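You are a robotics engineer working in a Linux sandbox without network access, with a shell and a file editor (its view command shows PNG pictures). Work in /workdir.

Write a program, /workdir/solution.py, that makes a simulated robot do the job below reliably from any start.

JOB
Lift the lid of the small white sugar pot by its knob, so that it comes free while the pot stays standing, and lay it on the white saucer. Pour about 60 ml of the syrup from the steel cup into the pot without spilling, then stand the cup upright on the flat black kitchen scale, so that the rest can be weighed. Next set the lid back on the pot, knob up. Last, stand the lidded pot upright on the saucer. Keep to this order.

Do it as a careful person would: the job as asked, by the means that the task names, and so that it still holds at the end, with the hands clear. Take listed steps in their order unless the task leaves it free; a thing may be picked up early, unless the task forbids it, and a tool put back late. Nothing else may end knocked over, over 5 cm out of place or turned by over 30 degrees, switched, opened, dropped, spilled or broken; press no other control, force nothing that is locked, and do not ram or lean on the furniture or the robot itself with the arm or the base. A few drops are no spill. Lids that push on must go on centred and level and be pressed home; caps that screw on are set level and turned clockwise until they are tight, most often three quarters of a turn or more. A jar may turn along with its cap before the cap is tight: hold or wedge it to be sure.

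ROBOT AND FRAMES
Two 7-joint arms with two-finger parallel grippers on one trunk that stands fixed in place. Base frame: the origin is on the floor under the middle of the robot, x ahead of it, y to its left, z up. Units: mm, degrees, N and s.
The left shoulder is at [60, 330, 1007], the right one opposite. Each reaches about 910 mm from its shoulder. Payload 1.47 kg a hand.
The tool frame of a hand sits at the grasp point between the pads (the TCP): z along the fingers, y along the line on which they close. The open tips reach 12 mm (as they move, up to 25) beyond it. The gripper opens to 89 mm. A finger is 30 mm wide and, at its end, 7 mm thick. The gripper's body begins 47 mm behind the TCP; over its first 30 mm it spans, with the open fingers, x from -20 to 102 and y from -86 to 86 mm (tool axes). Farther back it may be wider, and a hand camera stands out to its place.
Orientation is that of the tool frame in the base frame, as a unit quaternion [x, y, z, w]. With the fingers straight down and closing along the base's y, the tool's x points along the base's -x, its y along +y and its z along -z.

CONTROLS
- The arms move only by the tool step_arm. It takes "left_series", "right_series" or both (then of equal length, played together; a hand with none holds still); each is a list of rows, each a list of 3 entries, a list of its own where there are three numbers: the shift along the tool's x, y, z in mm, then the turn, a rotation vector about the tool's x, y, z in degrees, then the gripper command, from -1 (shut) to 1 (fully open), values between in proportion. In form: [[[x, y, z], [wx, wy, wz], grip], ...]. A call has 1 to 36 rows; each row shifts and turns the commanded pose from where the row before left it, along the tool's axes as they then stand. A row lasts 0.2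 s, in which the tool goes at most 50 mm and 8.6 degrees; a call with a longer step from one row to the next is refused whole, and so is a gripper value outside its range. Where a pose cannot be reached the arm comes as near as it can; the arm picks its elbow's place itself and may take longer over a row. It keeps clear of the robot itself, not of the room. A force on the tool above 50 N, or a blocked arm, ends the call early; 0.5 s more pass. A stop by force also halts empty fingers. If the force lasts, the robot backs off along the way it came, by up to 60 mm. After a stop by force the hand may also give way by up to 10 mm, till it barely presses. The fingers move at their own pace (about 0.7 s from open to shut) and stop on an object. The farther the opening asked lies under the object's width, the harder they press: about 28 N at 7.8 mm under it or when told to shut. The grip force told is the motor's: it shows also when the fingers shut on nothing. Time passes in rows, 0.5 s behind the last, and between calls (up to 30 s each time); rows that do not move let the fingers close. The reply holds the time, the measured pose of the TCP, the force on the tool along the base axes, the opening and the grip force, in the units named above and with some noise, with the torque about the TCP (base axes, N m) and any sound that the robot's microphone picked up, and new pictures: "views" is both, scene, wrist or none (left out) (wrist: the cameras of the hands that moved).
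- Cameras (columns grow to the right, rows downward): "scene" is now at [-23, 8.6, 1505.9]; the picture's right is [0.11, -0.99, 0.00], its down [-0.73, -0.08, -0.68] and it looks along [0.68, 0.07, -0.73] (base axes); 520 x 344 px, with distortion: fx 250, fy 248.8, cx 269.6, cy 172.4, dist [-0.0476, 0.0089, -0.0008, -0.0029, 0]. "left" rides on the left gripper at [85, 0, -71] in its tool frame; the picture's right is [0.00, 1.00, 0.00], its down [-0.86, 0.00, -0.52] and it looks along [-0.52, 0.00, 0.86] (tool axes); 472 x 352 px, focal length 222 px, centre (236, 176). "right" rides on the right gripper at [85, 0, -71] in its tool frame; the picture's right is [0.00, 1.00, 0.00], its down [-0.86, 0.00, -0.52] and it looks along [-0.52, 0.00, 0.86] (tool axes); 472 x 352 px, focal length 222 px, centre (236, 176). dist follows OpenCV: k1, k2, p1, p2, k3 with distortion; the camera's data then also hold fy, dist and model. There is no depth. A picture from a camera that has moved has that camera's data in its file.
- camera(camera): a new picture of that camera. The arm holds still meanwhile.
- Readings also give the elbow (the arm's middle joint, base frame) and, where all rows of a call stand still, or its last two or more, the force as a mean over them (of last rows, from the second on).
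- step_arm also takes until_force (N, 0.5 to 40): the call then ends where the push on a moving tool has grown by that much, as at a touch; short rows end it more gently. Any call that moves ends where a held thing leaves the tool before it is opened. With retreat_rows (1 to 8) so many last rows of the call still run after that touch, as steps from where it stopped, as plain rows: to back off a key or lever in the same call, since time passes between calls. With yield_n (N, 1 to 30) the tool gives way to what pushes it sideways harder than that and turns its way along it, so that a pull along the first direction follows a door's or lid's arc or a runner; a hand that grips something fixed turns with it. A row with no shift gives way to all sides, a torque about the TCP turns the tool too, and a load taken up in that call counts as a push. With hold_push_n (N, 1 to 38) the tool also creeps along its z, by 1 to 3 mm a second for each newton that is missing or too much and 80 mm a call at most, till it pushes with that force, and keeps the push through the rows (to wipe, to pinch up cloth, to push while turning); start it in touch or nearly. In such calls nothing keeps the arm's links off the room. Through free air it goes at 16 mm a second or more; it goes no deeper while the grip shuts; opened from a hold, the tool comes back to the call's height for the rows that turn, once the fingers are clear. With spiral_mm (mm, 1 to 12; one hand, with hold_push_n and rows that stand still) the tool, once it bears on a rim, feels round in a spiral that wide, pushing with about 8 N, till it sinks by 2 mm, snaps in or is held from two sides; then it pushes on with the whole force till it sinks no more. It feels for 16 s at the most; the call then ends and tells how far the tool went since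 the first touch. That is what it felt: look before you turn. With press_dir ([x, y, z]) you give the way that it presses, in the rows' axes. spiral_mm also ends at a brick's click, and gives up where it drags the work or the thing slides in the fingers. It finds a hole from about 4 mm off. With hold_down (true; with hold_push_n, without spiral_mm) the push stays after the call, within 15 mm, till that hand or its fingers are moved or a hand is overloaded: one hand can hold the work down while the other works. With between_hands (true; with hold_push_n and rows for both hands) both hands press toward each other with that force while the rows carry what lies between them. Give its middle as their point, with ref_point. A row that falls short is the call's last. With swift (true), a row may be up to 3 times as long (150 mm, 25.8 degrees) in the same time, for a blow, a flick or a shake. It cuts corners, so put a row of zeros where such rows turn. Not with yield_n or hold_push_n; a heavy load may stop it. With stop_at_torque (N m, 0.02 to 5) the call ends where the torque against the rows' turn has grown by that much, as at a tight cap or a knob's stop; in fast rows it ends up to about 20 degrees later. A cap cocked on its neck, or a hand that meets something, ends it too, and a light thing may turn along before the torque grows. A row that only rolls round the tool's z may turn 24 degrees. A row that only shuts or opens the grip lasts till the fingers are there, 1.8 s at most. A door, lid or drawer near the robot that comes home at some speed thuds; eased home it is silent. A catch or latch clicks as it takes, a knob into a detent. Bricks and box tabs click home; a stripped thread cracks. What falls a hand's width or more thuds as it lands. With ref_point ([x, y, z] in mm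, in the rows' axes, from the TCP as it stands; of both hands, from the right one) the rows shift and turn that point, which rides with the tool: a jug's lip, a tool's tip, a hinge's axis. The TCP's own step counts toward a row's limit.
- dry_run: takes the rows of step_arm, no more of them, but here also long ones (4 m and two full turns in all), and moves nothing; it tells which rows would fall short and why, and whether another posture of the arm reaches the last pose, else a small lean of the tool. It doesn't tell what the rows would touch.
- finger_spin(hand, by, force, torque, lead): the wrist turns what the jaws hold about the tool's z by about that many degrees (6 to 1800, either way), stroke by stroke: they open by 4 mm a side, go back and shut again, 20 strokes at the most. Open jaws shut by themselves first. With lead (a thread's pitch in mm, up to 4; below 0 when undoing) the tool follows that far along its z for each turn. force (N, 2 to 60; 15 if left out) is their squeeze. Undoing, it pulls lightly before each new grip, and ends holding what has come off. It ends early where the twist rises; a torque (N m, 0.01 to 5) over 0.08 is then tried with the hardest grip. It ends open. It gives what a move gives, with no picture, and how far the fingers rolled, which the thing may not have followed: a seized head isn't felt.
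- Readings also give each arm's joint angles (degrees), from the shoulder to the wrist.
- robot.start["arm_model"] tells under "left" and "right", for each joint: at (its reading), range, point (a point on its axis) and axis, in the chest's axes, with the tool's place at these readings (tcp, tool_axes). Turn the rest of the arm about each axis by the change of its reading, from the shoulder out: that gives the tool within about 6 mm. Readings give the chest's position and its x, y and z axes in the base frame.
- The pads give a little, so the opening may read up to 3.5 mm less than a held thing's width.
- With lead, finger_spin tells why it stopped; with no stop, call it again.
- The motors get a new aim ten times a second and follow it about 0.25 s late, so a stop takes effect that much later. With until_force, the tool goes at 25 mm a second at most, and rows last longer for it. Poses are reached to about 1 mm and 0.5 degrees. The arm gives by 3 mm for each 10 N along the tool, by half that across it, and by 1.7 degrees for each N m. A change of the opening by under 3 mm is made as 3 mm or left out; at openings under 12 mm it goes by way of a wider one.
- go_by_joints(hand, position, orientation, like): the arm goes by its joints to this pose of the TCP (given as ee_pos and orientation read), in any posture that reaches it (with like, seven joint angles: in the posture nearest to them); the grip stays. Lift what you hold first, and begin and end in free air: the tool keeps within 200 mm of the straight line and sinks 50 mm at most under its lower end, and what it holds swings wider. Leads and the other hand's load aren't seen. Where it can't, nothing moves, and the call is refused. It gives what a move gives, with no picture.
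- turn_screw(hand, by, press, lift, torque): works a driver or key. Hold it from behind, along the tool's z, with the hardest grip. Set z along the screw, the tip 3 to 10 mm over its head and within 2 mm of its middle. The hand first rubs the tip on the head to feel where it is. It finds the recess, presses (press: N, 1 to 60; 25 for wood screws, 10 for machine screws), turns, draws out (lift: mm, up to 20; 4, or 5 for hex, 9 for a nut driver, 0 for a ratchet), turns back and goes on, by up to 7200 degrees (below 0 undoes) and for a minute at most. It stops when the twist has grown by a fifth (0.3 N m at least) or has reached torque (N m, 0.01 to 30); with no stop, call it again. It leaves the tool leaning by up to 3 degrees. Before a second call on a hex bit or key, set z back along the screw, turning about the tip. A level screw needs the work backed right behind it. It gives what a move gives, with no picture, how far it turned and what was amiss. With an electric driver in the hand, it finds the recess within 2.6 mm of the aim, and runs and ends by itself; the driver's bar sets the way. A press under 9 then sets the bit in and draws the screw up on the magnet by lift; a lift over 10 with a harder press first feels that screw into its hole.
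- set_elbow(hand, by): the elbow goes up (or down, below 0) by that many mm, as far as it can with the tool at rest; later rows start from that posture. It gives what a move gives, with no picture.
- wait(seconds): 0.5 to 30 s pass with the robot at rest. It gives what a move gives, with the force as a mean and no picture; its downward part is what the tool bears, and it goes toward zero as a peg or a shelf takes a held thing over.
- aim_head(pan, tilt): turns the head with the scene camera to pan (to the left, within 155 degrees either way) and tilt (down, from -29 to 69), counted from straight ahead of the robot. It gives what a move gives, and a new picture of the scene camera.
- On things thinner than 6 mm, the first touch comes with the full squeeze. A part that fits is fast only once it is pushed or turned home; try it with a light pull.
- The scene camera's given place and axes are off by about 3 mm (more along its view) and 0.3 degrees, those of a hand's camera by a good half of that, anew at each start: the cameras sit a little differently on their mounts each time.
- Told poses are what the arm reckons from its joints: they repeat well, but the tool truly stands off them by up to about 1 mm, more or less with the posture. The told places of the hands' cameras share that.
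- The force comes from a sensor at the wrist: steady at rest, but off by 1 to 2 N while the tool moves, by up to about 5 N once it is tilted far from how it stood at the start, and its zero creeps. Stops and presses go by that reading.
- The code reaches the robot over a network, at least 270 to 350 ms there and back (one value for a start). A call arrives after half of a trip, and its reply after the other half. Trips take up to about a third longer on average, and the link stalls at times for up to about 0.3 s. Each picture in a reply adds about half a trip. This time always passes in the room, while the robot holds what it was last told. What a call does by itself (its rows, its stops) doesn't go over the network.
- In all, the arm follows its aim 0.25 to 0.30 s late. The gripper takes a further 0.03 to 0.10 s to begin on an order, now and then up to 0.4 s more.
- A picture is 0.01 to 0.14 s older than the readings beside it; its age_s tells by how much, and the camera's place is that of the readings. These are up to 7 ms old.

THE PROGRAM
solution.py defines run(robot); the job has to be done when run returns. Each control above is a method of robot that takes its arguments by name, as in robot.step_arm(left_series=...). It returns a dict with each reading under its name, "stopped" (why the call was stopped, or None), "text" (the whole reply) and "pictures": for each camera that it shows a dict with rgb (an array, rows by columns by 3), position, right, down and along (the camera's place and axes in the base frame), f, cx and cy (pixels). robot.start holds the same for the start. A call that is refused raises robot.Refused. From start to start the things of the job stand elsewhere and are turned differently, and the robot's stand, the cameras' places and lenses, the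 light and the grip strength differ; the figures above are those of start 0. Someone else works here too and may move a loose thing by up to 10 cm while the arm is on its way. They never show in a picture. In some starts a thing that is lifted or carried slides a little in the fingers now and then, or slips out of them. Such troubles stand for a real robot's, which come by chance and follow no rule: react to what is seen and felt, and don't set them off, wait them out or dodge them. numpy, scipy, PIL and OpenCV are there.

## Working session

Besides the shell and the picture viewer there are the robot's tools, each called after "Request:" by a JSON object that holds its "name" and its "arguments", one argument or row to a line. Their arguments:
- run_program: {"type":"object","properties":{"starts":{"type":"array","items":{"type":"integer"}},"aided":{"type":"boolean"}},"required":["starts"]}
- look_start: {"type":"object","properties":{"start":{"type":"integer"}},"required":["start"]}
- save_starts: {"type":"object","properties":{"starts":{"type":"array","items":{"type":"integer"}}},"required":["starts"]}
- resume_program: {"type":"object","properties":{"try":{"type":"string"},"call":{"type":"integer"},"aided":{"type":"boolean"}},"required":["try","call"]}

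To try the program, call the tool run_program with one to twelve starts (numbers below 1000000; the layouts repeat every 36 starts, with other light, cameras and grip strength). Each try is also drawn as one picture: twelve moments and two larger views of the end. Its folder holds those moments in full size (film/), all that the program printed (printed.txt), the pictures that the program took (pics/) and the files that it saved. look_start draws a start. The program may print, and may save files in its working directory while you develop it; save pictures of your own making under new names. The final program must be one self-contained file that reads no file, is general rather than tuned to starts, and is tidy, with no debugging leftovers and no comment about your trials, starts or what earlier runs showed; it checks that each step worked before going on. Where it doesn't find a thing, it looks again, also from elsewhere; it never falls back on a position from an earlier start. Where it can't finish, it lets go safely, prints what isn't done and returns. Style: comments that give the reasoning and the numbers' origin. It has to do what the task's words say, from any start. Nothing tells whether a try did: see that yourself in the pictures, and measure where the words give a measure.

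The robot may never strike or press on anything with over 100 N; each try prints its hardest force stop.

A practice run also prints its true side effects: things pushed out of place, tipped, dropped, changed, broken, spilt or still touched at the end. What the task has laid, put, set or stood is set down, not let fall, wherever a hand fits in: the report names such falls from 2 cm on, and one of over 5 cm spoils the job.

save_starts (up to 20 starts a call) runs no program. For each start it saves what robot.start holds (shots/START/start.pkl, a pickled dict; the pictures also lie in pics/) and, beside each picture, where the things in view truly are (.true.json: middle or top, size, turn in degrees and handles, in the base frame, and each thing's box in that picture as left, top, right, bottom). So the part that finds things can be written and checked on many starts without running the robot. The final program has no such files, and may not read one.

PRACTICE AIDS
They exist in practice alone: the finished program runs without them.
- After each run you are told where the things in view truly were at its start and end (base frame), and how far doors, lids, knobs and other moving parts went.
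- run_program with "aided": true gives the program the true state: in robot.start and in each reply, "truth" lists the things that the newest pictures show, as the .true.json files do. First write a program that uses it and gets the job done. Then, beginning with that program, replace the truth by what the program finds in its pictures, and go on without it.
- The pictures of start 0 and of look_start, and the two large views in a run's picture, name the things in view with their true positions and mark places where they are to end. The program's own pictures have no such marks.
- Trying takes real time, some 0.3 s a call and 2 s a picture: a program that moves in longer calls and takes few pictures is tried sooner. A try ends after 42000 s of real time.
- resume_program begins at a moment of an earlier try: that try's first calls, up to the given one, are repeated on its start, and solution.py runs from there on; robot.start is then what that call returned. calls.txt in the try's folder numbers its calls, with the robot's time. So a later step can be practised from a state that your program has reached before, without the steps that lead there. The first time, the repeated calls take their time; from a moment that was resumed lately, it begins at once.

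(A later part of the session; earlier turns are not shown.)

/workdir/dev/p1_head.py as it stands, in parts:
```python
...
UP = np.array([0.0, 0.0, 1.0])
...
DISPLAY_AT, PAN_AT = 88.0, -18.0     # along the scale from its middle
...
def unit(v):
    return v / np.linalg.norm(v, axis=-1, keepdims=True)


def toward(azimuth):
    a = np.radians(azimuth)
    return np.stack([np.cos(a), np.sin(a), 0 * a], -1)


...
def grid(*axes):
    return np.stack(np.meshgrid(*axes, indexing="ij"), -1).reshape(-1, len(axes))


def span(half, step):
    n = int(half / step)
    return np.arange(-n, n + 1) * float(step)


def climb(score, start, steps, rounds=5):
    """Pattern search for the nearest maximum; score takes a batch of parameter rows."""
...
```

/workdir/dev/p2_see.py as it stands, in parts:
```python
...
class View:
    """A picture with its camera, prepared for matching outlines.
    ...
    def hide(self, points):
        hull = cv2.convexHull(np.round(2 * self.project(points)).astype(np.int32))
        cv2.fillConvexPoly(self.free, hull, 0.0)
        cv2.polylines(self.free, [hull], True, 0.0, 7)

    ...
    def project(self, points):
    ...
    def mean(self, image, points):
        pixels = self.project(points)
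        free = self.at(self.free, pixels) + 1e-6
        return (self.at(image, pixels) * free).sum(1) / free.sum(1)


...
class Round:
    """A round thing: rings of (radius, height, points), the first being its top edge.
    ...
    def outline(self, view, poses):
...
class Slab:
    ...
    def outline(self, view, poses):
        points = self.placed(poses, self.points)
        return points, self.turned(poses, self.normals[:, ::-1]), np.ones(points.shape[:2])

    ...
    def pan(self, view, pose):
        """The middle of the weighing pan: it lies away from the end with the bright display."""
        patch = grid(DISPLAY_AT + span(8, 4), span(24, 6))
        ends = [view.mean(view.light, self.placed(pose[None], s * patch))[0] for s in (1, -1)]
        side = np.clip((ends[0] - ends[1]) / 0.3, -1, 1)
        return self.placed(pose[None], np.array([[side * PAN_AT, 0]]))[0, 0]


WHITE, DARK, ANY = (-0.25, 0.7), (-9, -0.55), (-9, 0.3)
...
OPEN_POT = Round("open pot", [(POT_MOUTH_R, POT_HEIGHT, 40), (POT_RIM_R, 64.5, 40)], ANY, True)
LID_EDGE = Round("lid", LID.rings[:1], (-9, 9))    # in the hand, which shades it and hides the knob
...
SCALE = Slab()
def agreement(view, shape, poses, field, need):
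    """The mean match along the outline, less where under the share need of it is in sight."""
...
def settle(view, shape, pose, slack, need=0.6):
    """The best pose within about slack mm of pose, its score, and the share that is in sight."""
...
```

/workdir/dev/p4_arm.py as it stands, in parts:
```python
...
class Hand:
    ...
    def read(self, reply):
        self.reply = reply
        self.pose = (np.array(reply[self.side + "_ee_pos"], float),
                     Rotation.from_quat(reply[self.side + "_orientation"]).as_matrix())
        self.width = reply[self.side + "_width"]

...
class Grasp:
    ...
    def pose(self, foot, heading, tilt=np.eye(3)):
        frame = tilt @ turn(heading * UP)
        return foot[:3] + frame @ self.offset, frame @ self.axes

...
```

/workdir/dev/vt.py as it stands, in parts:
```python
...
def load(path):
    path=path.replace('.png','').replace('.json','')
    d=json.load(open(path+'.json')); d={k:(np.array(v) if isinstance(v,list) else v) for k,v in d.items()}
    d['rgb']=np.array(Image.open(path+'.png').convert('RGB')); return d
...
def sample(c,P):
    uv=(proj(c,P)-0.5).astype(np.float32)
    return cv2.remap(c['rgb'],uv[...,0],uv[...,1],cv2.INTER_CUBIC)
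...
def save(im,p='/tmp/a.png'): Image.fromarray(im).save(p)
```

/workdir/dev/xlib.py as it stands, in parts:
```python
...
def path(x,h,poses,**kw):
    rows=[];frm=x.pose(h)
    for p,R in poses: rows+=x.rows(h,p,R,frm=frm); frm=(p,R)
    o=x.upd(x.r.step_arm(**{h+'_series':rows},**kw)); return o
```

```bash
cd /workdir; cut -c1-150 runs/010_start3/dev.log | awk 'NR<=12 || (NR>=40 && NR<=72)'
```

```text
11s c7 p3 overview cup[479.2 -86.  900.   -0.8] saucer[564.2 385.1 900.   -0.2] scale[ 525.2 -269.2  900.    -0.1] pot[580.6  98.9 900.   -0.8]
27s c10 p4 spot saucer off 0.9 [563.2 385.1 900.   -0.4] sc 0.90 seen 1.00 T[565, 386, 900]t0 err 2.0
30s c12 p5 spot pot off 1.9 [579.3 100.2 900.    1.2] sc 0.83 seen 1.00 T[581, 100, 900]t0 err 1.7
33s c14 p6 spot pot off 1.0 [579.9  99.5 900.    0.1] sc 0.73 seen 1.00 T[581, 100, 900]t0 err 1.2
37s c16 p7 spot pot off None [579.9  99.5 900.    0.1] sc 0.54 seen 1.00 T[581, 100, 900]t0 err 1.2
42s c19 p8 spot pot off 0.8 [579.2  99.8 900.    1.2] sc 0.82 seen 1.00 T[581, 100, 900]t0 err 1.8
44s c21 p9 spot pot off 1.7 [580.7  99.3 900.    1.8] sc 0.79 seen 1.00 T[581, 100, 900]t0 err 0.8
48s c23 p10 spot pot off None [580.7  99.3 900.    1.8] sc 0.52 seen 1.00 T[581, 100, 900]t0 err 0.8
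53s c26 p11 spot pot off 1.5 [579.4  99.9 900.    1.2] sc 0.83 seen 1.00 T[581, 100, 900]t0 err 1.6
56s c28 p12 spot pot off 1.6 [580.9  99.2 900.    1.8] sc 0.80 seen 1.00 T[581, 100, 900]t0 err 0.8
60s c30 p13 spot pot off None [580.9  99.2 900.    1.8] sc 0.51 seen 1.00 T[581, 100, 900]t0 err 0.8
64s c33 p14 spot pot off 1.7 [579.2  99.8 900.    1.4] sc 0.85 seen 1.00 T[581, 100, 900]t0 err 1.8
157s c88 p36 spot lid off 0.9 [563.5 385.9 906.1  -0.9] sc 0.86 seen 1.00 T[565, 387, 906]t0 err 1.8
157s c88 p36 spot saucer off 0.3 [563.6 385.3 900.   -0.4] sc 0.94 seen 1.00 T[565, 386, 900]t0 err 1.6
161s c90 p37 spot pot off 0.3 [579.6  99.9 900.    1.1] sc 0.91 seen 1.00 T[581, 100, 900]t0 err 1.4
165s c93 p38 spot scale off 2.3 [ 527.4 -269.6  900.     0.1] sc 0.85 seen 1.00 T[531, -270, 900]t0 err 3.6
169s c96 p39 spot cup off 0.8 [479.9 -85.6 900.   -0.8] sc 0.95 seen 1.00 T[481, -86, 900]t0 err 1.2
172s c98 p40 spot cup off 0.1 [479.9 -85.7 900.   -0.3] sc 0.95 seen 1.00 T[481, -86, 900]t0 err 1.1
176s c100 p41 spot cup off 0.2 [479.8 -85.9 900.    0.2] sc 0.96 seen 0.48 T[481, -86, 900]t0 err 1.2
179s c101 p41 take left cup w 72.4 gf 20.8 pitch 45 spare 279 q [31.7, 6.3, 9.6, 133.0, -21.7, -4.4, 18.0] mount [ 0.8 -0.2  0.1]
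184s c104 p42 spot pot off 0.9 [579.8  99.  900.   -0.9] sc 0.70 seen 0.95 T[581, 100, 900]t0 err 1.6
186s c106 p43 read_cup shift [ 0.7 -0.7  0.1] tilt [ 0.6 -0.1] depth 36.9 V 148.3 sc 1.00 0.85 foot [541.2  11.2 917.6] T[543, 12, 917]t0
192s c108 p44 still_in_place True rim 1.4 sc 1.00 tilt 41.3 pot 0.8 sc 0.58 lip z 1011 q6 23.2 T[557, 44, 936]t39
197s c110 p45 still_in_place False rim 3.2 sc 0.97 tilt 51.4 pot 0.8 sc 0.47 lip z 1001 q6 25.5 T[561, 43, 932]t44
206s c113 p45 tip False way [16.1 66.1] radial -24 to 60.2
208s c115 p46 read_cup shift [ 0.2  0.1 -0.9] tilt [-7.4 -3.9] depth 36.8 V 148.7 sc 0.98 0.94 foot [552.   17.6 909.2] T[548, 15, 902]t11
214s c118 p47 read_cup shift [ 0.5 -0.  -0.2] tilt [0.5 0.9] depth 37.1 V 147.4 sc 1.00 0.84 foot [539.8  10.8 952. ] T[542, 13, 950]t2
217s c120 p48 spot pot off 0.3 [579.5  99.  900.   -0.9] sc 0.69 seen 0.97 T[581, 100, 900]t0 err 1.8
220s c122 p49 read_cup shift [-0.7 -0.4  0.8] tilt [-0.1 -0.5] depth 36.9 V 148.3 sc 0.96 0.88 foot [541.7  12.2 911.3] T[544, 13, 909]t3
226s c124 p50 still_in_place False rim 2.3 sc 0.99 tilt 41.2 pot 0.3 sc 0.49 lip z 1012 q6 31.9 T[556, 43, 937]t39
234s c127 p50 tip False way [16.1 66.1] radial -24 to 60.4
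236s c129 p51 read_cup shift [ 0.5  0.6 -0. ] tilt [0.2 0. ] depth 36.9 V 148.3 sc 0.91 0.92 foot [541.2  12.6 907.4] T[543, 13, 905]t3
239s c131 p52 spot pot off 0.2 [579.4  98.8 900.   -1.2] sc 0.69 seen 0.98 T[581, 100, 900]t0 err 2.0
242s c133 p53 read_cup shift [ 0.2 -0.1 -0.5] tilt [-0.2 -0.1] depth 37.0 V 147.9 sc 0.94 0.92 foot [541.1  11.9 911. ] T[543, 13, 909]t3
248s c135 p54 still_in_place True rim 1.6 sc 0.99 tilt 41.6 pot 0.6 sc 0.45 lip z 1011 q6 32.6 T[557, 43, 938]t39
252s c137 p55 still_in_place True rim 1.7 sc 0.97 tilt 51.6 pot 0.2 sc 0.43 lip z 999 q6 36.5 T[556, 43, 934]t49
254s c139 p56 still_in_place True rim 1.2 sc 0.93 tilt 54.4 pot 0.9 sc 0.43 lip z 998 q6 37.0 T[559, 42, 934]t50
257s c141 p57 still_in_place False rim 2.3 sc 0.73 tilt 57.4 pot 0.7 sc 0.41 lip z 995 q6 40.0 T[560, 44, 933]t50
266s c144 p57 tip False way [16.1 66.1] radial -24 to 60.4
268s c146 p58 read_cup shift [-0.2 -0.2  0. ] tilt [-9.6 -4. ] depth 36.6 V 149.2 sc 0.84 0.90 foot [554.9  17.7 910.1] T[549, 15, 901]t12
274s c149 p59 read_cup shift [-0.3  0.3  0.4] tilt [0.5 1.3] depth 37.0 V 147.9 sc 0.92 0.72 foot [539.5   9.9 949.4] T[542, 12, 948]t2
278s c151 p60 spot pot off 0.2 [579.7  98.8 900.   -0.6] sc 0.59 seen 1.00 T[581, 100, 900]t0 err 1.8
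280s c153 p61 read_cup shift [-0.3 -0.8  0.7] tilt [-0.7 -1. ] depth 36.4 V 150.0 sc 0.81 0.90 foot [541.7  13.4 911.7] T[543, 14, 909]t3
286s c155 p62 still_in_place False rim 2.2 sc 0.98 tilt 40.9 pot 0.4 sc 0.40 lip z 1013 q6 45.9 T[557, 42, 938]t39
294s c158 p62 tip False way [16.1 66.1] radial -24 to 60.4
```

```bash
cd /workdir; for s in 1 2 4 5 6; do echo == $s; grep -E "read_cup|tip |False|take .* cup|lower (lid|cup)|held_lid|other" runs/010_start$s/dev.log | grep -v "looks_open False" | cut -d' ' -f3- | cut -c1-135 | head -22; done; python3 - <<'E'
import json
for t in json.load(open('/workdir/shots/0/pics/000_scene.true.json'))['things'][3:]: print(t)
E
```

```text
== 1
p9 held_lid_shift 0.9 sc 0.90 swell 1.2 foot [773.  380.1 931.4] w 19.2 F [0.3, -0.3, -0.8] T[776, 382, 932]t0
p9 lower lid over 0.3 dxy [-0.6  0. ] F [0.1, -0.3, 0.3] w 19.2
p15 take left cup w 72.5 gf 27.2 pitch 45 spare 322 q [19.4, -1.5, 3.2, 142.7, 10.0, -6.2, -9.0] mount [ 0.1 -0.1  0.3]
p17 read_cup shift [0.3 0.9 1.3] tilt [1.2 1.2] depth 36.8 V 148.7 sc 1.00 0.88 foot [655.   94.  917.4] T[658, 97, 915]t1
p21 tip True way [27.1 77.1] radial -13 to 60.2
p22 read_cup shift [-0.2 -0.7 -0. ] tilt [-0.5 -0.9] depth 52.4 V 95.9 sc 1.00 0.95 foot [656.8  96.1 907.6] T[659, 97, 905]t1
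p24 read_cup shift [ 0.1  0.2 -0.2] tilt [0.2 0.2] depth 52.2 V 96.4 sc 1.00 0.94 foot [657.2  95.1 917.6] T[660, 97, 916]t1
p25 tip True way [27.1 77.1] radial -13 to 61.6
p26 read_cup shift [ 0.2 -0.3  0.2] tilt [-0.2 -0.2] depth 54.0 V 90.6 sc 1.00 0.95 foot [656.9  95.5 908. ] T[659, 97, 906]t1
p28 read_cup shift [-0.2 -1.3 -1. ] tilt [0.6 0.5] depth 53.6 V 91.9 sc 1.00 0.95 foot [ 607.2 -182.6  931.7] T[610, -182, 930]t1
p28 lower cup over 0.8 dxy [ 0.5 -0. ] F [2.2, -0.5, -0.5] w 72.0
p35 held_lid_shift 0.6 sc 0.74 swell 1.0 foot [603.  204.4 975.7] w 19.5 F [0.9, -0.2, -0.9] T[606, 205, 975]t0
p35 lower lid over -0.1 dxy [ 0.2 -0. ] F [1.0, -0.2, 0.1] w 19.5
p42 held_lid_shift 1.7 sc 0.71 swell 0.7 foot [716.8 375.9 929.6] w 84.0 F [0.7, -0.2, -3.5] T[720, 378, 929]t1
== 2
p9 held_lid_shift 0.2 sc 0.91 swell 0.1 foot [627.8 417.7 932. ] w 19.6 F [-0.2, -0.1, -0.7] T[628, 417, 931]t0
p9 lower lid over 0.1 dxy [0.5 0.1] F [-0.3, 0.0, 0.3] w 19.6
p15 take left cup w 72.9 gf 22.8 pitch 45 spare 425 q [17.9, -23.2, 3.1, 163.5, 7.8, -5.4, -5.2] mount [0.3 0.7 0.3]
p17 read_cup shift [1.3 1.8 1.1] tilt [0.9 0.4] depth 36.6 V 149.2 sc 1.00 0.88 foot [668.9 157.1 915.1] T[670, 156, 914]t1
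p21 tip True way [32.7 82.7] radial -7 to 60.1
p22 read_cup shift [ 0.6  0.4 -1.3] tilt [-5.9 -2.6] depth 48.2 V 109.6 sc 1.00 0.95 foot [677.3 160.9 907.3] T[673, 158, 902]t8
p23 read_cup shift [-0.1 -0.9  1.1] tilt [-0.2 -0.6] depth 48.2 V 109.6 sc 1.00 0.92 foot [668.1 157.8 916.3] T[668, 157, 915]t1
p25 read_cup shift [ 0.2  0.3 -0.5] tilt [0.1 0.2] depth 48.1 V 110.0 sc 0.99 0.91 foot [667.4 156.2 911.1] T[668, 156, 910]t1
p28 tip True way [32.7 82.7] radial -7 to 64.1
p29 read_cup shift [-0.4 -0.  -0.1] tilt [-1.  -0.7] depth 50.0 V 103.8 sc 0.99 0.92 foot [669.8 157.6 908.2] T[669, 156, 906]t2
p31 read_cup shift [0.3 0.4 1. ] tilt [0.1 0.3] depth 50.1 V 103.4 sc 0.99 0.93 foot [667.9 156.7 911.5] T[668, 156, 910]t1
p34 still_in_place False rim 1.2 sc 0.98 tilt 61.9 pot 0.2 sc 0.40 lip z 992 q6 52.5 T[672, 189, 944]t62
p34 tip False way [32.7 82.7] radial -7 to 64.3
p35 read_cup shift [ 2.2  1.  -0. ] tilt [ 1.1 -1. ] depth 50.9 V 100.9 sc 1.00 0.96 foot [668.6 159.9 908.1] T[669, 158, 907]t1
p37 read_cup shift [0.2 0.2 0.1] tilt [-0.1  0.1] depth 51.0 V 100.5 sc 1.00 0.94 foot [668.4 156.3 911.2] T[668, 156, 910]t1
p40 tip True way [32.7 82.7] radial -7 to 64.3
p41 read_cup shift [0.2 0.9 0.7] tilt [-2.8 -2.6] depth 58.2 V 76.9 sc 1.00 0.95 foot [672.5 161.5 908.8] T[671, 159, 904]t5
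p43 read_cup shift [-0.   1.4  0.5] tilt [0.  0.6] depth 57.5 V 79.3 sc 1.00 0.90 foot [ 614.  -120.1  931.2] T[613, -121, 931]t1
p43 lower cup over 0.4 dxy [ 0.7 -0.6] F [-0.4, -0.2, -0.4] w 71.3
p44 spot cup(other) off None [ 612.  -118.1  918.     0. ] sc 0.84 seen 1.00 T[611, -119, 918]t0 err 1.3
p50 held_lid_shift 0.9 sc 0.81 swell -0.2 foot [606.1 261.2 975.6] w 19.6 F [-0.1, 0.0, -1.0] T[606, 261, 976]t0
p50 lower lid over -0.2 dxy [0.5 0.3] F [-0.2, -0.1, -0.1] w 19.6
== 4
p9 held_lid_shift 0.6 sc 0.89 swell -0.4 foot [518.  376.2 932. ] w 20.0 F [0.4, -0.2, -1.0] T[519, 378, 932]t0
p9 lower lid over 0.6 dxy [-0.2 -0.5] F [0.1, -0.3, 0.0] w 20.0
p15 take left cup w 72.8 gf 27.5 pitch 45 spare 268 q [15.8, 7.6, 1.3, 131.3, -12.6, -3.9, 11.4] mount [-1.9  1.5  2.6]
p17 read_cup shift [0.2 0.3 0.3] tilt [0.8 0.5] depth 36.8 V 148.7 sc 1.00 0.86 foot [672.1 206.  916.1] T[674, 208, 915]t1
p21 tip True way [37.4 87.4] radial -3 to 60.2
p22 read_cup shift [-0.3  0.2  0. ] tilt [-0.5 -0.1] depth 52.2 V 96.4 sc 1.00 0.96 foot [675.1 205.8 907.4] T[676, 207, 906]t1
p24 read_cup shift [-0.3 -0.5 -0.2] tilt [-0.6 -0.2] depth 52.4 V 95.9 sc 1.00 0.95 foot [675.2 206.1 917. ] T[676, 208, 916]t1
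p25 tip True way [37.4 87.4] radial -3 to 61.7
p26 read_cup shift [ 0.9 -0.1 -0.3] tilt [0. 0.] depth 53.9 V 91.0 sc 1.00 0.96 foot [674.5 206.7 907.8] T[676, 208, 907]t1
p28 read_cup shift [-0.  -0.1  0. ] tilt [-0.3  0.2] depth 53.2 V 93.1 sc 1.00 0.93 foot [611.3 -68.2 932.3] T[613, -67, 932]t1
p28 lower cup over -0.2 dxy [ 0.3 -1.3] F [0.6, -0.6, -0.2] w 72.8
p35 held_lid_shift 0.3 sc 0.76 swell -0.4 foot [603.3 304.6 975.1] w 20.0 F [0.4, -0.1, -0.8] T[605, 306, 975]t1
p35 lower lid over -0.1 dxy [ 0.  -0.6] F [0.2, -0.3, -0.3] w 20.0
p42 held_lid_shift 1.2 sc 0.82 swell -0.2 foot [464.  369.4 932.1] w 83.2 F [0.3, -0.5, -4.0] T[466, 371, 932]t0
== 5
p5 spot cup(other) off 2.4 [ 460.1 -129.5  900.    -1. ] sc 0.81 seen 1.00 T[460, -130, 900]t0 err 0.5
p9 held_lid_shift 1.5 sc 0.92 swell -0.3 foot [484.4 333.5 930.6] w 20.0 F [0.0, -0.5, -0.8] T[485, 335, 931]t0
p9 lower lid over -0.2 dxy [ 0.7 -0.4] F [0.6, 0.3, 0.4] w 20.0
p15 take left cup w 71.9 gf 27.7 pitch 45 spare 260 q [32.5, 9.8, 11.9, 127.5, -35.6, -2.5, 31.0] mount [ 0.3 -0.2 -0.4]
p17 read_cup shift [ 0.1 -0.8  0.8] tilt [0.9 0.6] depth 36.6 V 149.2 sc 0.98 0.89 foot [517.  -35.1 917.8] T[518, -34, 916]t1
p21 tip True way [10.9 60.9] radial -29 to 60.1
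p22 read_cup shift [0.9 0.4 2.5] tilt [-0.2 -0.8] depth 53.5 V 92.3 sc 0.98 0.97 foot [519.6 -31.7 910.4] T[519, -32, 909]t1
p24 read_cup shift [ 1.  -0.9  2.7] tilt [-0.2  1.2] depth 53.0 V 93.9 sc 0.98 0.93 foot [ 496.1 -322.8  934.6] T[496, -321, 933]t2
p24 lower cup over 0.5 dxy [0.  0.1] F [0.3, -0.4, 0.5] w 70.8
p31 held_lid_shift 1.2 sc 0.86 swell -0.8 foot [498.3  85.8 975.6] w 20.0 F [0.3, -0.4, -0.7] T[499, 87, 975]t0
p31 lower lid over 0.3 dxy [0.6 0.1] F [0.3, 0.5, 0.6] w 20.0
p38 held_lid_shift 0.0 sc 0.37 swell 2.5 foot [431.  333.6 931.8] w 77.7 F [0.5, -0.3, -3.7] T[442, 334, 920]t1
p45 held_lid_shift 1.7 sc 0.93 swell 0.0 foot [429.9 333.9 931.1] w 84.0 F [0.3, -0.1, -3.3] T[431, 335, 931]t0
== 6
p9 held_lid_shift 0.6 sc 0.87 swell 0.5 foot [681.4 280.2 932. ] w 19.6 F [0.6, -0.4, -0.9] T[681, 280, 932]t0
p9 lower lid over 0.1 dxy [0.2 0.2] F [0.4, -0.4, 0.3] w 19.6
p15 take left cup w 72.7 gf 27.0 pitch 45 spare 58 q [23.8, 46.8, 11.2, 71.1, -18.1, 18.3, 11.6] mount [-0.3  0.   0.7]
p17 read_cup shift [ 0.7 -0.4  1.8] tilt [ 0.8 -1.3] depth 36.8 V 148.7 sc 1.00 0.86 foot [542.7  14.9 919.6] T[543, 14, 917]t1
p21 tip True way [16.2 66.2] radial -24 to 60.2
p22 read_cup shift [0.  0.3 0.1] tilt [-4.4 -0.8] depth 48.5 V 108.7 sc 0.99 0.93 foot [549.2  14.3 908.5] T[546, 14, 902]t6
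p23 read_cup shift [-0.9 -0.5 -0.5] tilt [-0.1 -0.1] depth 48.6 V 108.3 sc 1.00 0.83 foot [542.   12.7 921. ] T[542, 13, 919]t1
p25 read_cup shift [-0.6 -0.2 -0.4] tilt [ 0.  -0.2] depth 48.6 V 108.3 sc 1.00 0.83 foot [543.5  14.2 920.8] T[543, 14, 918]t1
p28 tip True way [16.2 66.2] radial -24 to 64.0
p29 read_cup shift [0.8 0.  1.2] tilt [-0.5 -0.5] depth 52.0 V 97.2 sc 0.99 0.86 foot [544.   14.3 909.2] T[543, 14, 906]t1
p31 read_cup shift [ 0.2  0.2 -0.7] tilt [0.1 0.1] depth 52.1 V 96.8 sc 1.00 0.86 foot [542.8  14.5 921.7] T[543, 15, 919]t1
p33 tip True way [16.2 66.2] radial -24 to 64.4
p34 read_cup shift [0.  0.1 0. ] tilt [-0.1  0. ] depth 57.6 V 78.9 sc 1.00 0.88 foot [543.7  14.2 907.6] T[543, 14, 905]t1
p36 read_cup shift [0.8 2.6 0.8] tilt [-0.2  0.2] depth 56.9 V 81.3 sc 1.00 0.85 foot [ 514.9 -268.5  931.9] T[514, -269, 930]t1
p36 lower cup over 2.0 dxy [-0.3 -1.1] F [-0.4, -1.0, 1.0] w 72.4
p43 held_lid_shift 0.7 sc 0.75 swell 1.1 foot [513.4 131.  976.4] w 19.6 F [0.5, -0.1, -0.6] T[513, 131, 977]t0
p43 lower lid over 6.2 dxy [ 0.8 -0.3] F [-0.1, -0.3, 0.5] w 19.6
p45 held_lid_shift 0.3 sc 0.70 swell 1.3 foot [513.5 129.5 976.6] w 19.6 F [0.1, -0.3, -0.5] T[514, 129, 977]t0
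p45 lower lid over 5.3 dxy [-0.8  0.1] F [-0.5, 0.3, -0.6] w 19.6
p47 held_lid_shift 1.8 sc 0.75 swell 0.7 foot [514.9 128.8 976.2] w 19.6 F [0.0, -0.2, -0.4] T[514, 129, 975]t1
p47 lower lid over -0.6 dxy [-0.4 -0.1] F [0.0, -0.2, 1.0] w 19.6
p57 held_lid_shift 0.0 sc 0.36 swell 2.2 foot [721.4 308.3 975.1] w 77.9 F [0.7, -0.7, -3.6] T[722, 308, 952]t11
{'name': 'sugar bowl', 'centre': [580.0, 100.0, 932.0], 'size': [89.0, 89.0, 65.0], 'yaw': 0.0, 'tilt': 0, 'foot_top_z': [900.0, 965.0], 'box': [248, 148, 276, 166]}
{'name': 'kitchen scale pan', 'top': [512.0, -270.0, 918.0], 'size': [146.0, 140.0], 'yaw': 90.0}
{'name': 'kitchen scale', 'centre': [530.0, -270.0, 909.0], 'size': [170.0, 220.0, 18.0], 'yaw': 90.0, 'tilt': 0, 'foot_top_z': [900.0, 918.0], 'box': [346, 152, 411, 208]}
{'name': 'kitchen scale tare button', 'centre': [616.0, -215.0, 919.0], 'handles': [[616.0, -215.0, 921.0]], 'moves': 'slides', 'axis': [0.0, 0.0, -1.0], 'now': -0.0, 'shut_open': [0.0, 2.0]}
```

```bash
cd /workdir/dev; cat > recs.py <<'E'
import glob,pickle,os
from vt import *
exec(open('/workdir/dev/p1_head.py').read()+open('/workdir/dev/p2_see.py').read()+open('/workdir/dev/p3_cup.py').read())
np.set_printoptions(precision=1,suppress=True,linewidth=200)
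NAMES={'pot': 'sugar bowl', 'lid': 'sugar bowl lid', 'cup': 'steel grounds cup', 'saucer': 'saucer', 'scale': 'kitchen scale'}
def recs(pat='010_*'):
    for d in sorted(glob.glob('/workdir/runs/'+pat)):
        if not os.path.exists(d+'/rec.pkl'): continue
        files=[f for f in sorted(glob.glob(d+'/pics/*.png'),key=lambda f:int(f.split('/')[-1].split('_')[0])) if '/000_' not in f]
        for r in pickle.load(open(d+'/rec.pkl','rb')):
            r['file']=files[r['pic']-1]; r['run']=d.split('/')[-1]; r['held']=r['grasp'] and r['grasp'][0]
            r['T']={n:np.array([*r['truth'][f]['centre'][:2],r['truth'][f]['foot_top_z'][0]],float) for n,f in NAMES.items() if f in r['truth']}
            yield r
def view(r,mask=True):
    v=View(load(r['file']),r['width'],r['mount'])
    if mask and r['grasp']: v.hide(r['grasp'][3])
    return v
def draw(v,sh,pose,col=(0,255,0),im=None,s=4):
    if im is None: im=cv2.resize(v.picture['rgb'],None,fx=s,fy=s,interpolation=cv2.INTER_CUBIC)
    P,T,W=sh.outline(v,pose[None])
    for (x,y),w in zip(v.project(P[0])*s,W[0]):
        if w: cv2.circle(im,(int(x),int(y)),2,col,-1)
    return im
def crop(v,im,pose,h,s=4,r=300):
    x,y=np.clip((v.project(pose[:3]+h*UP)*s).astype(int),0,[472*s,352*s]); im=np.pad(im,((r,r),(r,r),(0,0))); return im[y:y+2*r,x:x+2*r]
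E
cat > t10.py <<'E'
from recs import *
R=list(recs()); ims=[]
for a,b in zip(R,R[1:]):
    if a['held']=='lid' and b['held']=='lid' and 'cup' in a['poses'] and a['poses']['cup'][2]>910 and np.allclose(a['pose'][0],b['pose'][0]):
        v=view(a); p,s,seen=settle(v,OPEN_POT,np.append(a['T']['pot'],0),7,.4)
        w=view(b,False); l,s2,_=settle(w,LID_EDGE,np.append(b['T']['lid'],0),6,.3)
        h=unit(v.tool[:2,2]); B=np.array([h,[-h[1],h[0]]])
        print(a['run'],a['pic'],'pot',B@(p[:2]-a['T']['pot'][:2]),f'{p[3]:.1f} {s:.2f}','lid',B@(l[:2]-b['T']['lid'][:2]),f'{l[3]:.1f} {s2:.2f}')
        ims.append(crop(v,draw(w,LID_EDGE,l,(255,0,0),draw(v,OPEN_POT,p)),p,65))
save(np.vstack([np.hstack(ims[:3]),np.hstack(ims[3:6])]))
E
python3 t10.py
```

```text
010_start1 34 pot [-1.  -2.3] -1.3 0.69 lid [-3.  -1.3] 1.4 0.74
010_start2 49 pot [-1.   0.5] 1.5 0.84 lid [0.3 0.2] -0.6 0.81
010_start3 163 pot [-0.1 -1. ] -2.4 0.74 lid [-1.1 -0.5] 0.2 0.60
010_start4 34 pot [-1.  -1.9] -2.4 0.73 lid [-1.6 -1.5] -0.4 0.76
010_start5 30 pot [ 0.4 -1.5] -2.3 0.82 lid [-0.2 -1.4] -0.4 0.86
010_start6 42 pot [ 1.8 -0.2] -1.3 0.82 lid [0.5 0.2] 0.6 0.75
010_start6 44 pot [ 1.8 -0.2] -1.4 0.83 lid [-0.6  0.3] 1.1 0.70
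010_start6 46 pot [2.  0.1] -1.5 0.80 lid [0.5 0.2] 1.6 0.75
```

View /tmp/a.png

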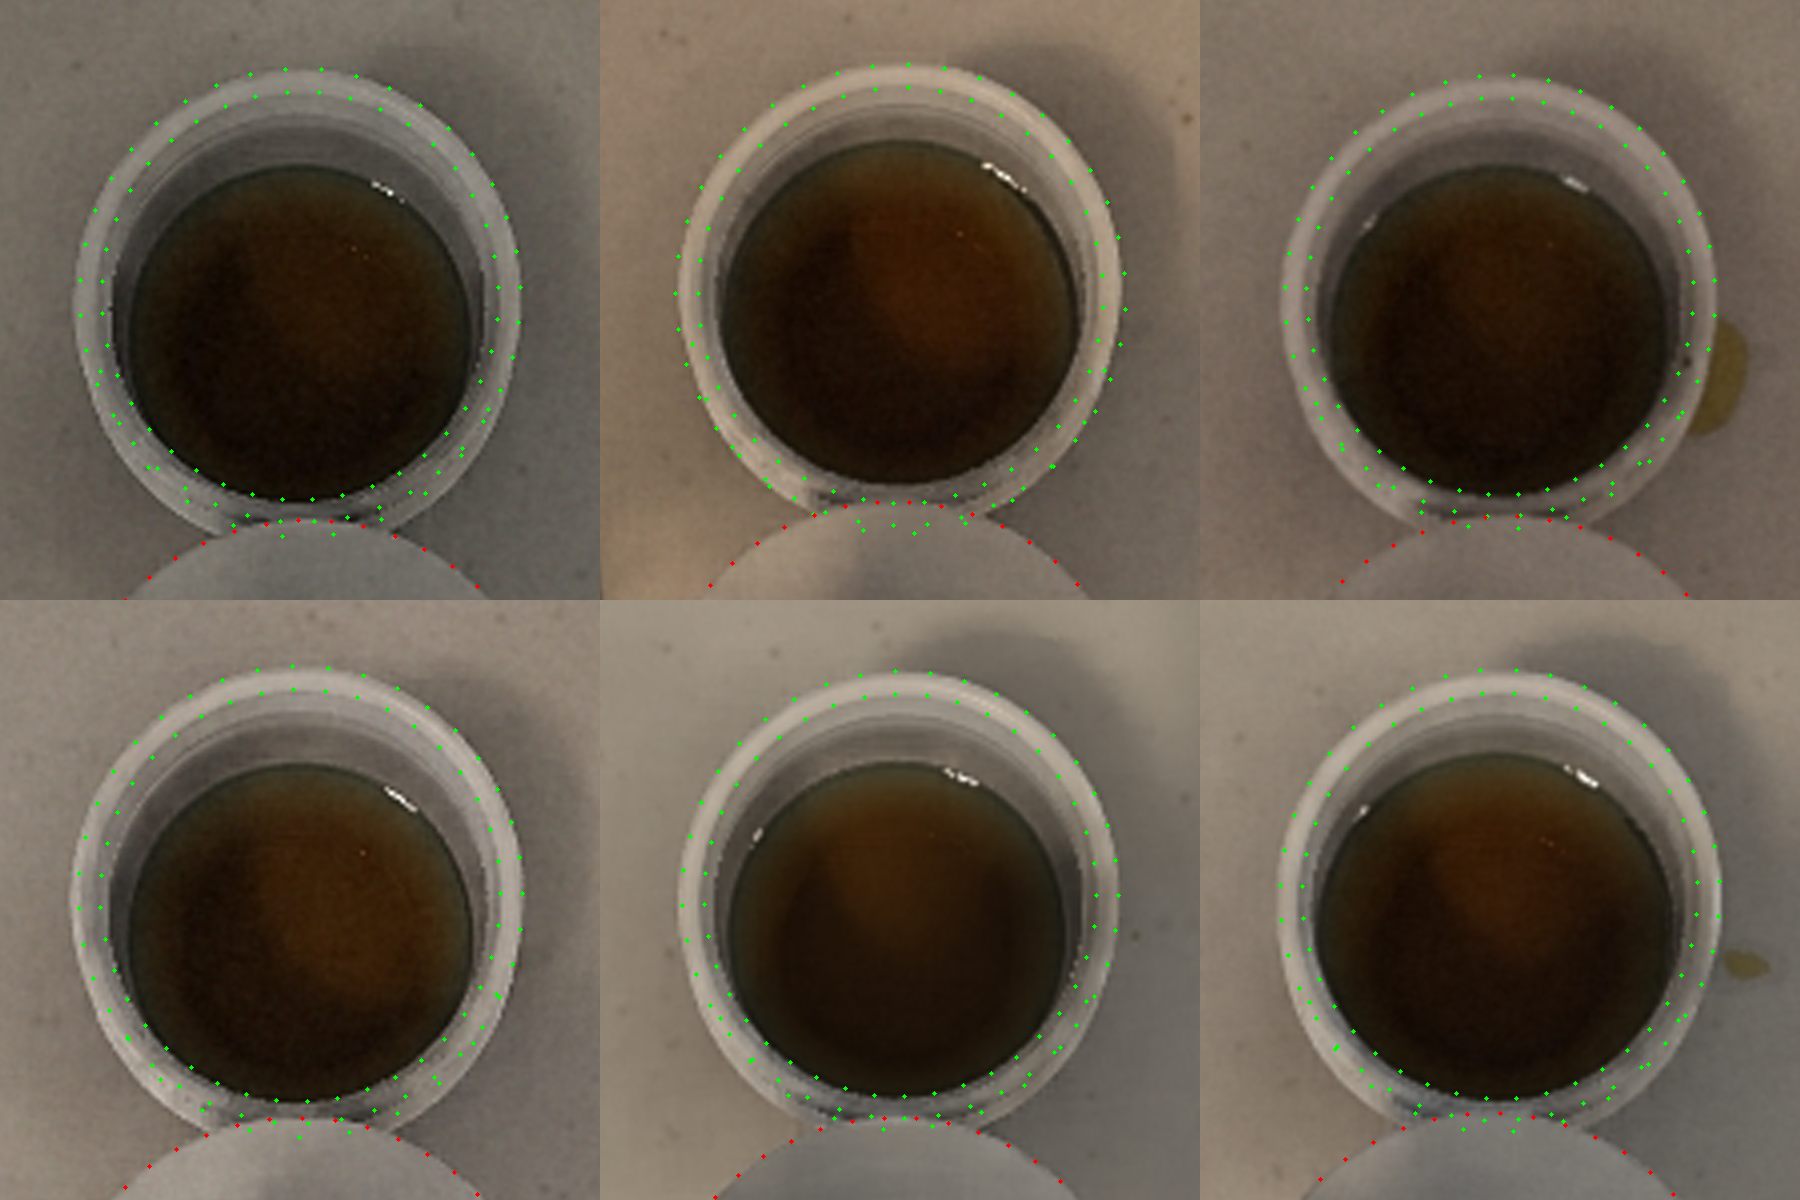

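```bash
cd /workdir/dev; cat > t11.py <<'E'
from recs import *
R=list(recs())
def fit(v,sh,pose,need,sw):
    px=np.linalg.norm(pose[:3]+sh.height*UP-v.eye)/v.picture['f']
    near=span(6,max(px,6/7)); P=pose+grid(near,near,[0],[0])
    p=P[agreement(v,sh,P,v.broad,need)[0].argmax()]
    p,_=climb(lambda q:agreement(v,sh,q,v.sharp,need)[0],p,[px/2,px/2,0,sw],4)
    return p,agreement(v,sh,p[None],v.plain,need)[0][0]
V={'both':OPEN_POT,'outer':Round('o',[(39.2,64.5,48)],ANY),'outer39':Round('o',[(38.9,64.5,48)],ANY),'outer+b':Round('o',[(39.2,64.5,48)],ANY,True),'o48m16':Round('o',[(39.2,64.5,48),(35.2,65,16)],ANY)}
E={k:[] for k in V}
for a,b in zip(R,R[1:]):
    if a['held']=='lid' and b['held']=='lid' and 'cup' in a['poses'] and a['poses']['cup'][2]>910 and np.allclose(a['pose'][0],b['pose'][0]):
        v=view(a); w=view(b,False); h=unit(v.tool[:2,2]); B=np.array([h,[-h[1],h[0]]])
        l,s2=fit(w,LID_EDGE,np.append(b['T']['lid'],0),.3,0); le=B@(l[:2]-b['T']['lid'][:2]); s=f"{a['run'][4:]} lid {le} {s2:.2f}"
        for k,sh in V.items():
            p,sc=fit(v,sh,np.append(a['T']['pot'],0),.4,0); e=B@(p[:2]-a['T']['pot'][:2])-le; E[k].append(e); s+=f' |{e} {sc:.2f}'
        print(s)
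for k in E: print(k,np.mean(E[k],0),np.std(E[k],0))
E
python3 t11.py; cd ..; grep -E "still_in|read_cup" runs/010_start6/dev.log | cut -d' ' -f3,4,5 | tr '\n' ';'; python3 - <<'E'
import sys; sys.path.insert(0,'/workdir/dev')
from recs import *
R=[r for r in recs('010_start6') if 21<=r['pic']<=34]
ims=[]
for r in R:
    if r['pic'] in (21,22,27,28,29,32,33,34):
        im=load(r['file'])['rgb'].copy(); im=cv2.resize(im,None,fx=1,fy=1); cv2.putText(im,str(r['pic']),(5,20),0,.7,(0,255,0),2); ims.append(im)
save(np.vstack([np.hstack(ims[:4]),np.hstack(ims[4:])]))
E
```

```text
start1 lid [-2.4 -1.4] 0.70 |[ 0.8 -0.5] 0.74 |[ 0.5 -0.5] 0.69 |[-3.4 -0.5] 0.73 |[ 0.4 -0.6] 0.70 |[ 0.6 -0.5] 0.73
start2 lid [0.2 0.2] 0.79 |[-0.4  0.4] 0.78 |[-0.9  0.3] 0.80 |[-0.1  0.3] 0.74 |[-0.9  0.3] 0.80 |[-0.4  0.3] 0.77
start3 lid [-0.9 -0.5] 0.59 |[-0.6 -0.6] 0.71 |[-0.7 -0.5] 0.73 |[-3.6 -0.4] 0.74 |[-0.7 -0.5] 0.73 |[-0.3 -0.5] 0.73
start4 lid [-1.7 -1.5] 0.73 |[-0.5  0.1] 0.73 |[-0.6  0.1] 0.79 |[-0.2  0.1] 0.76 |[-0.6  0.1] 0.79 |[-0.5  0.1] 0.79
start5 lid [-0.4 -1.4] 0.86 |[-0.2  0.3] 0.87 |[-0.5  0.1] 0.87 |[-0.3  0.1] 0.87 |[-0.5  0.1] 0.87 |[-0.4  0.2] 0.86
start6 lid [ 0.8 -0. ] 0.71 |[ 0.7 -0.2] 0.78 |[-0.1 -0.2] 0.79 |[-3.5  0.3] 0.84 |[-0.1 -0.2] 0.79 |[ 0.2 -0.2] 0.81
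start6 lid [-0.3 -0.1] 0.66 |[1.6 0.1] 0.81 |[1.  0.4] 0.85 |[1.1 0.1] 0.78 |[1.  0.4] 0.85 |[1.1 0.3] 0.84
start6 lid [1.3 0.4] 0.61 |[ 0.1 -0. ] 0.79 |[-0.3  0. ] 0.82 |[-0.1 -0.2] 0.79 |[-0.3  0. ] 0.82 |[-0.1  0. ] 0.83
both [ 0.2 -0.1] [0.7 0.4]
outer [-0.2 -0. ] [0.6 0.3]
outer39 [-1.3 -0. ] [1.8 0.3]
outer+b [-0.2 -0. ] [0.6 0.3]
o48m16 [ 0. -0.] [0.5 0.3]
p17 read_cup shift;p18 still_in_place True;p19 still_in_place True;p20 still_in_place True;p21 still_in_place True;p22 read_cup shift;p23 read_cup shift;p25 read_cup shift;p26 still_in_place True;p27 still_in_place True;p28 still_in_place True;p29 read_cup shift;p31 read_cup shift;p32 still_in_place True;p33 still_in_place True;p34 read_cup shift;p36 read_cup shift;
```

View /tmp/a.png

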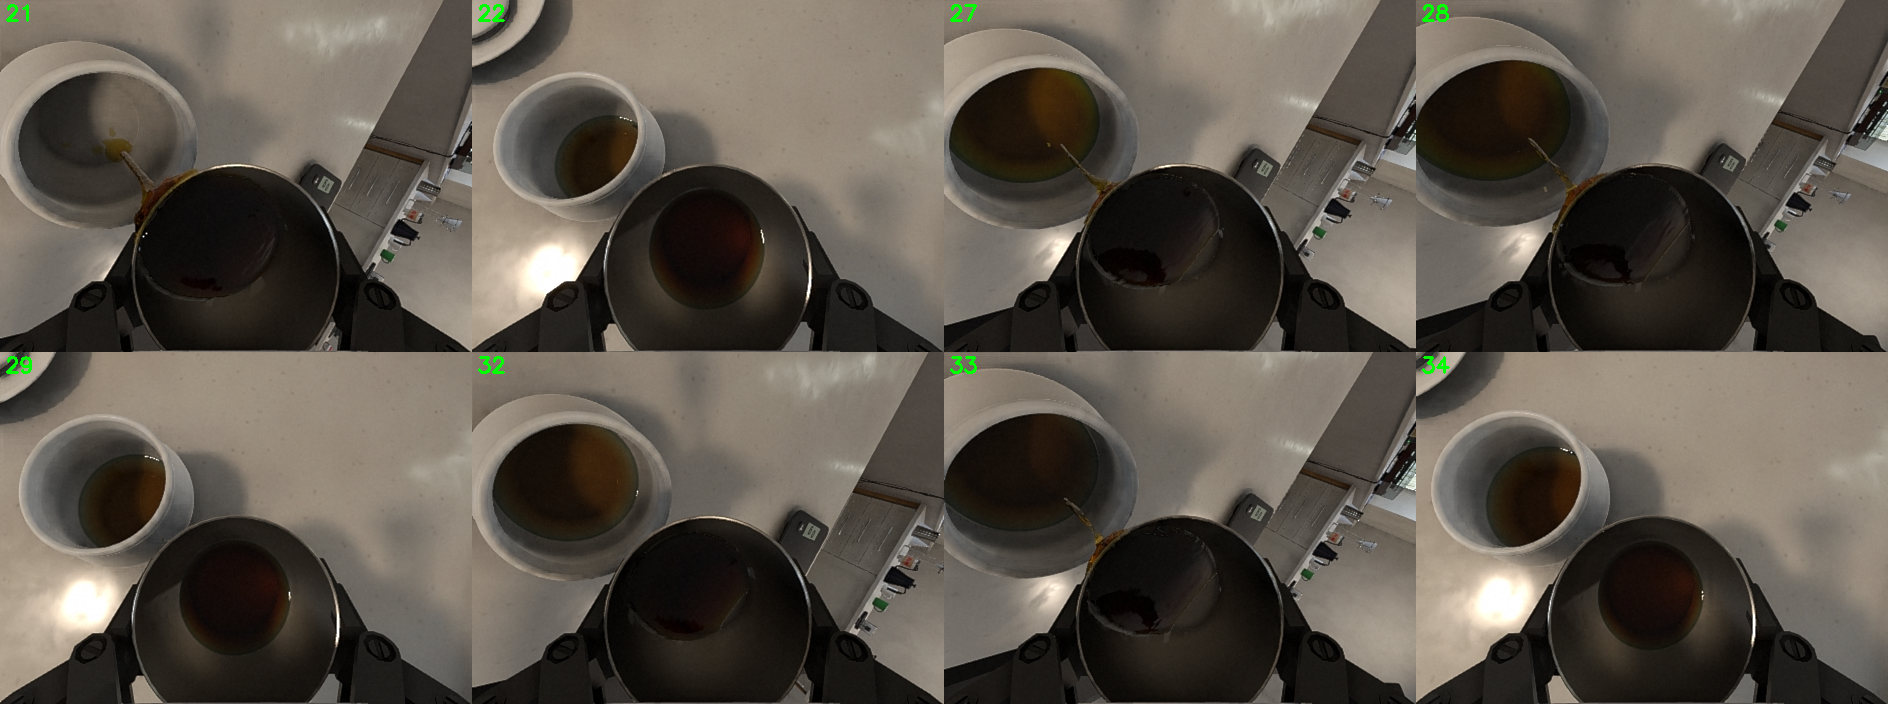

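```bash
cd /workdir/dev; cat > disp.py <<'E'
# crops of the scale's display after the cup was put on it
from recs import *
import sys,re
ims=[]; seen=set()
for r in recs(sys.argv[1]):
    if r['run'] in seen or r['held'] or 'cup' not in r['poses'] or r['poses']['cup'][2]<910: continue
    v=View(load(r['file'])); p=r['poses']['scale']
    c=p[:3]+18*UP
    if not (0<v.project(c)[0]<472 and 0<v.project(c)[1]<330): continue
    seen.add(r['run'])
    s=1 if SCALE.pan(v,p)@toward(p[3])<c@toward(p[3]) else -1
    a=s*toward(p[3]); b=np.cross(UP,a)
    u,w=np.meshgrid(np.arange(-45,45,.5),np.arange(-18,18,.5))
    im=sample(load(r['file']),c+(DISPLAY_AT+w[...,None])*a+u[...,None]*b)
    im=np.clip(im*(200/np.percentile(im,90)),0,255).astype(np.uint8)
    log=open(f"/workdir/runs/{r['run']}/dev.log").read(); V=re.findall(r' V ([\d.]+)',log)
    im=np.pad(im,((16,0),(0,4),(0,0))).copy(); cv2.putText(im,f"{r['run'][9:]}: {V[0]}>{V[-1]}",(2,12),0,.45,(0,255,0)); ims.append(im)
while len(ims)%6: ims.append(0*ims[0])
save(np.vstack([np.hstack(ims[i:i+6]) for i in range(0,len(ims),6)]))
E
python3 disp.py '010_*'
```

```text
(no output)
```

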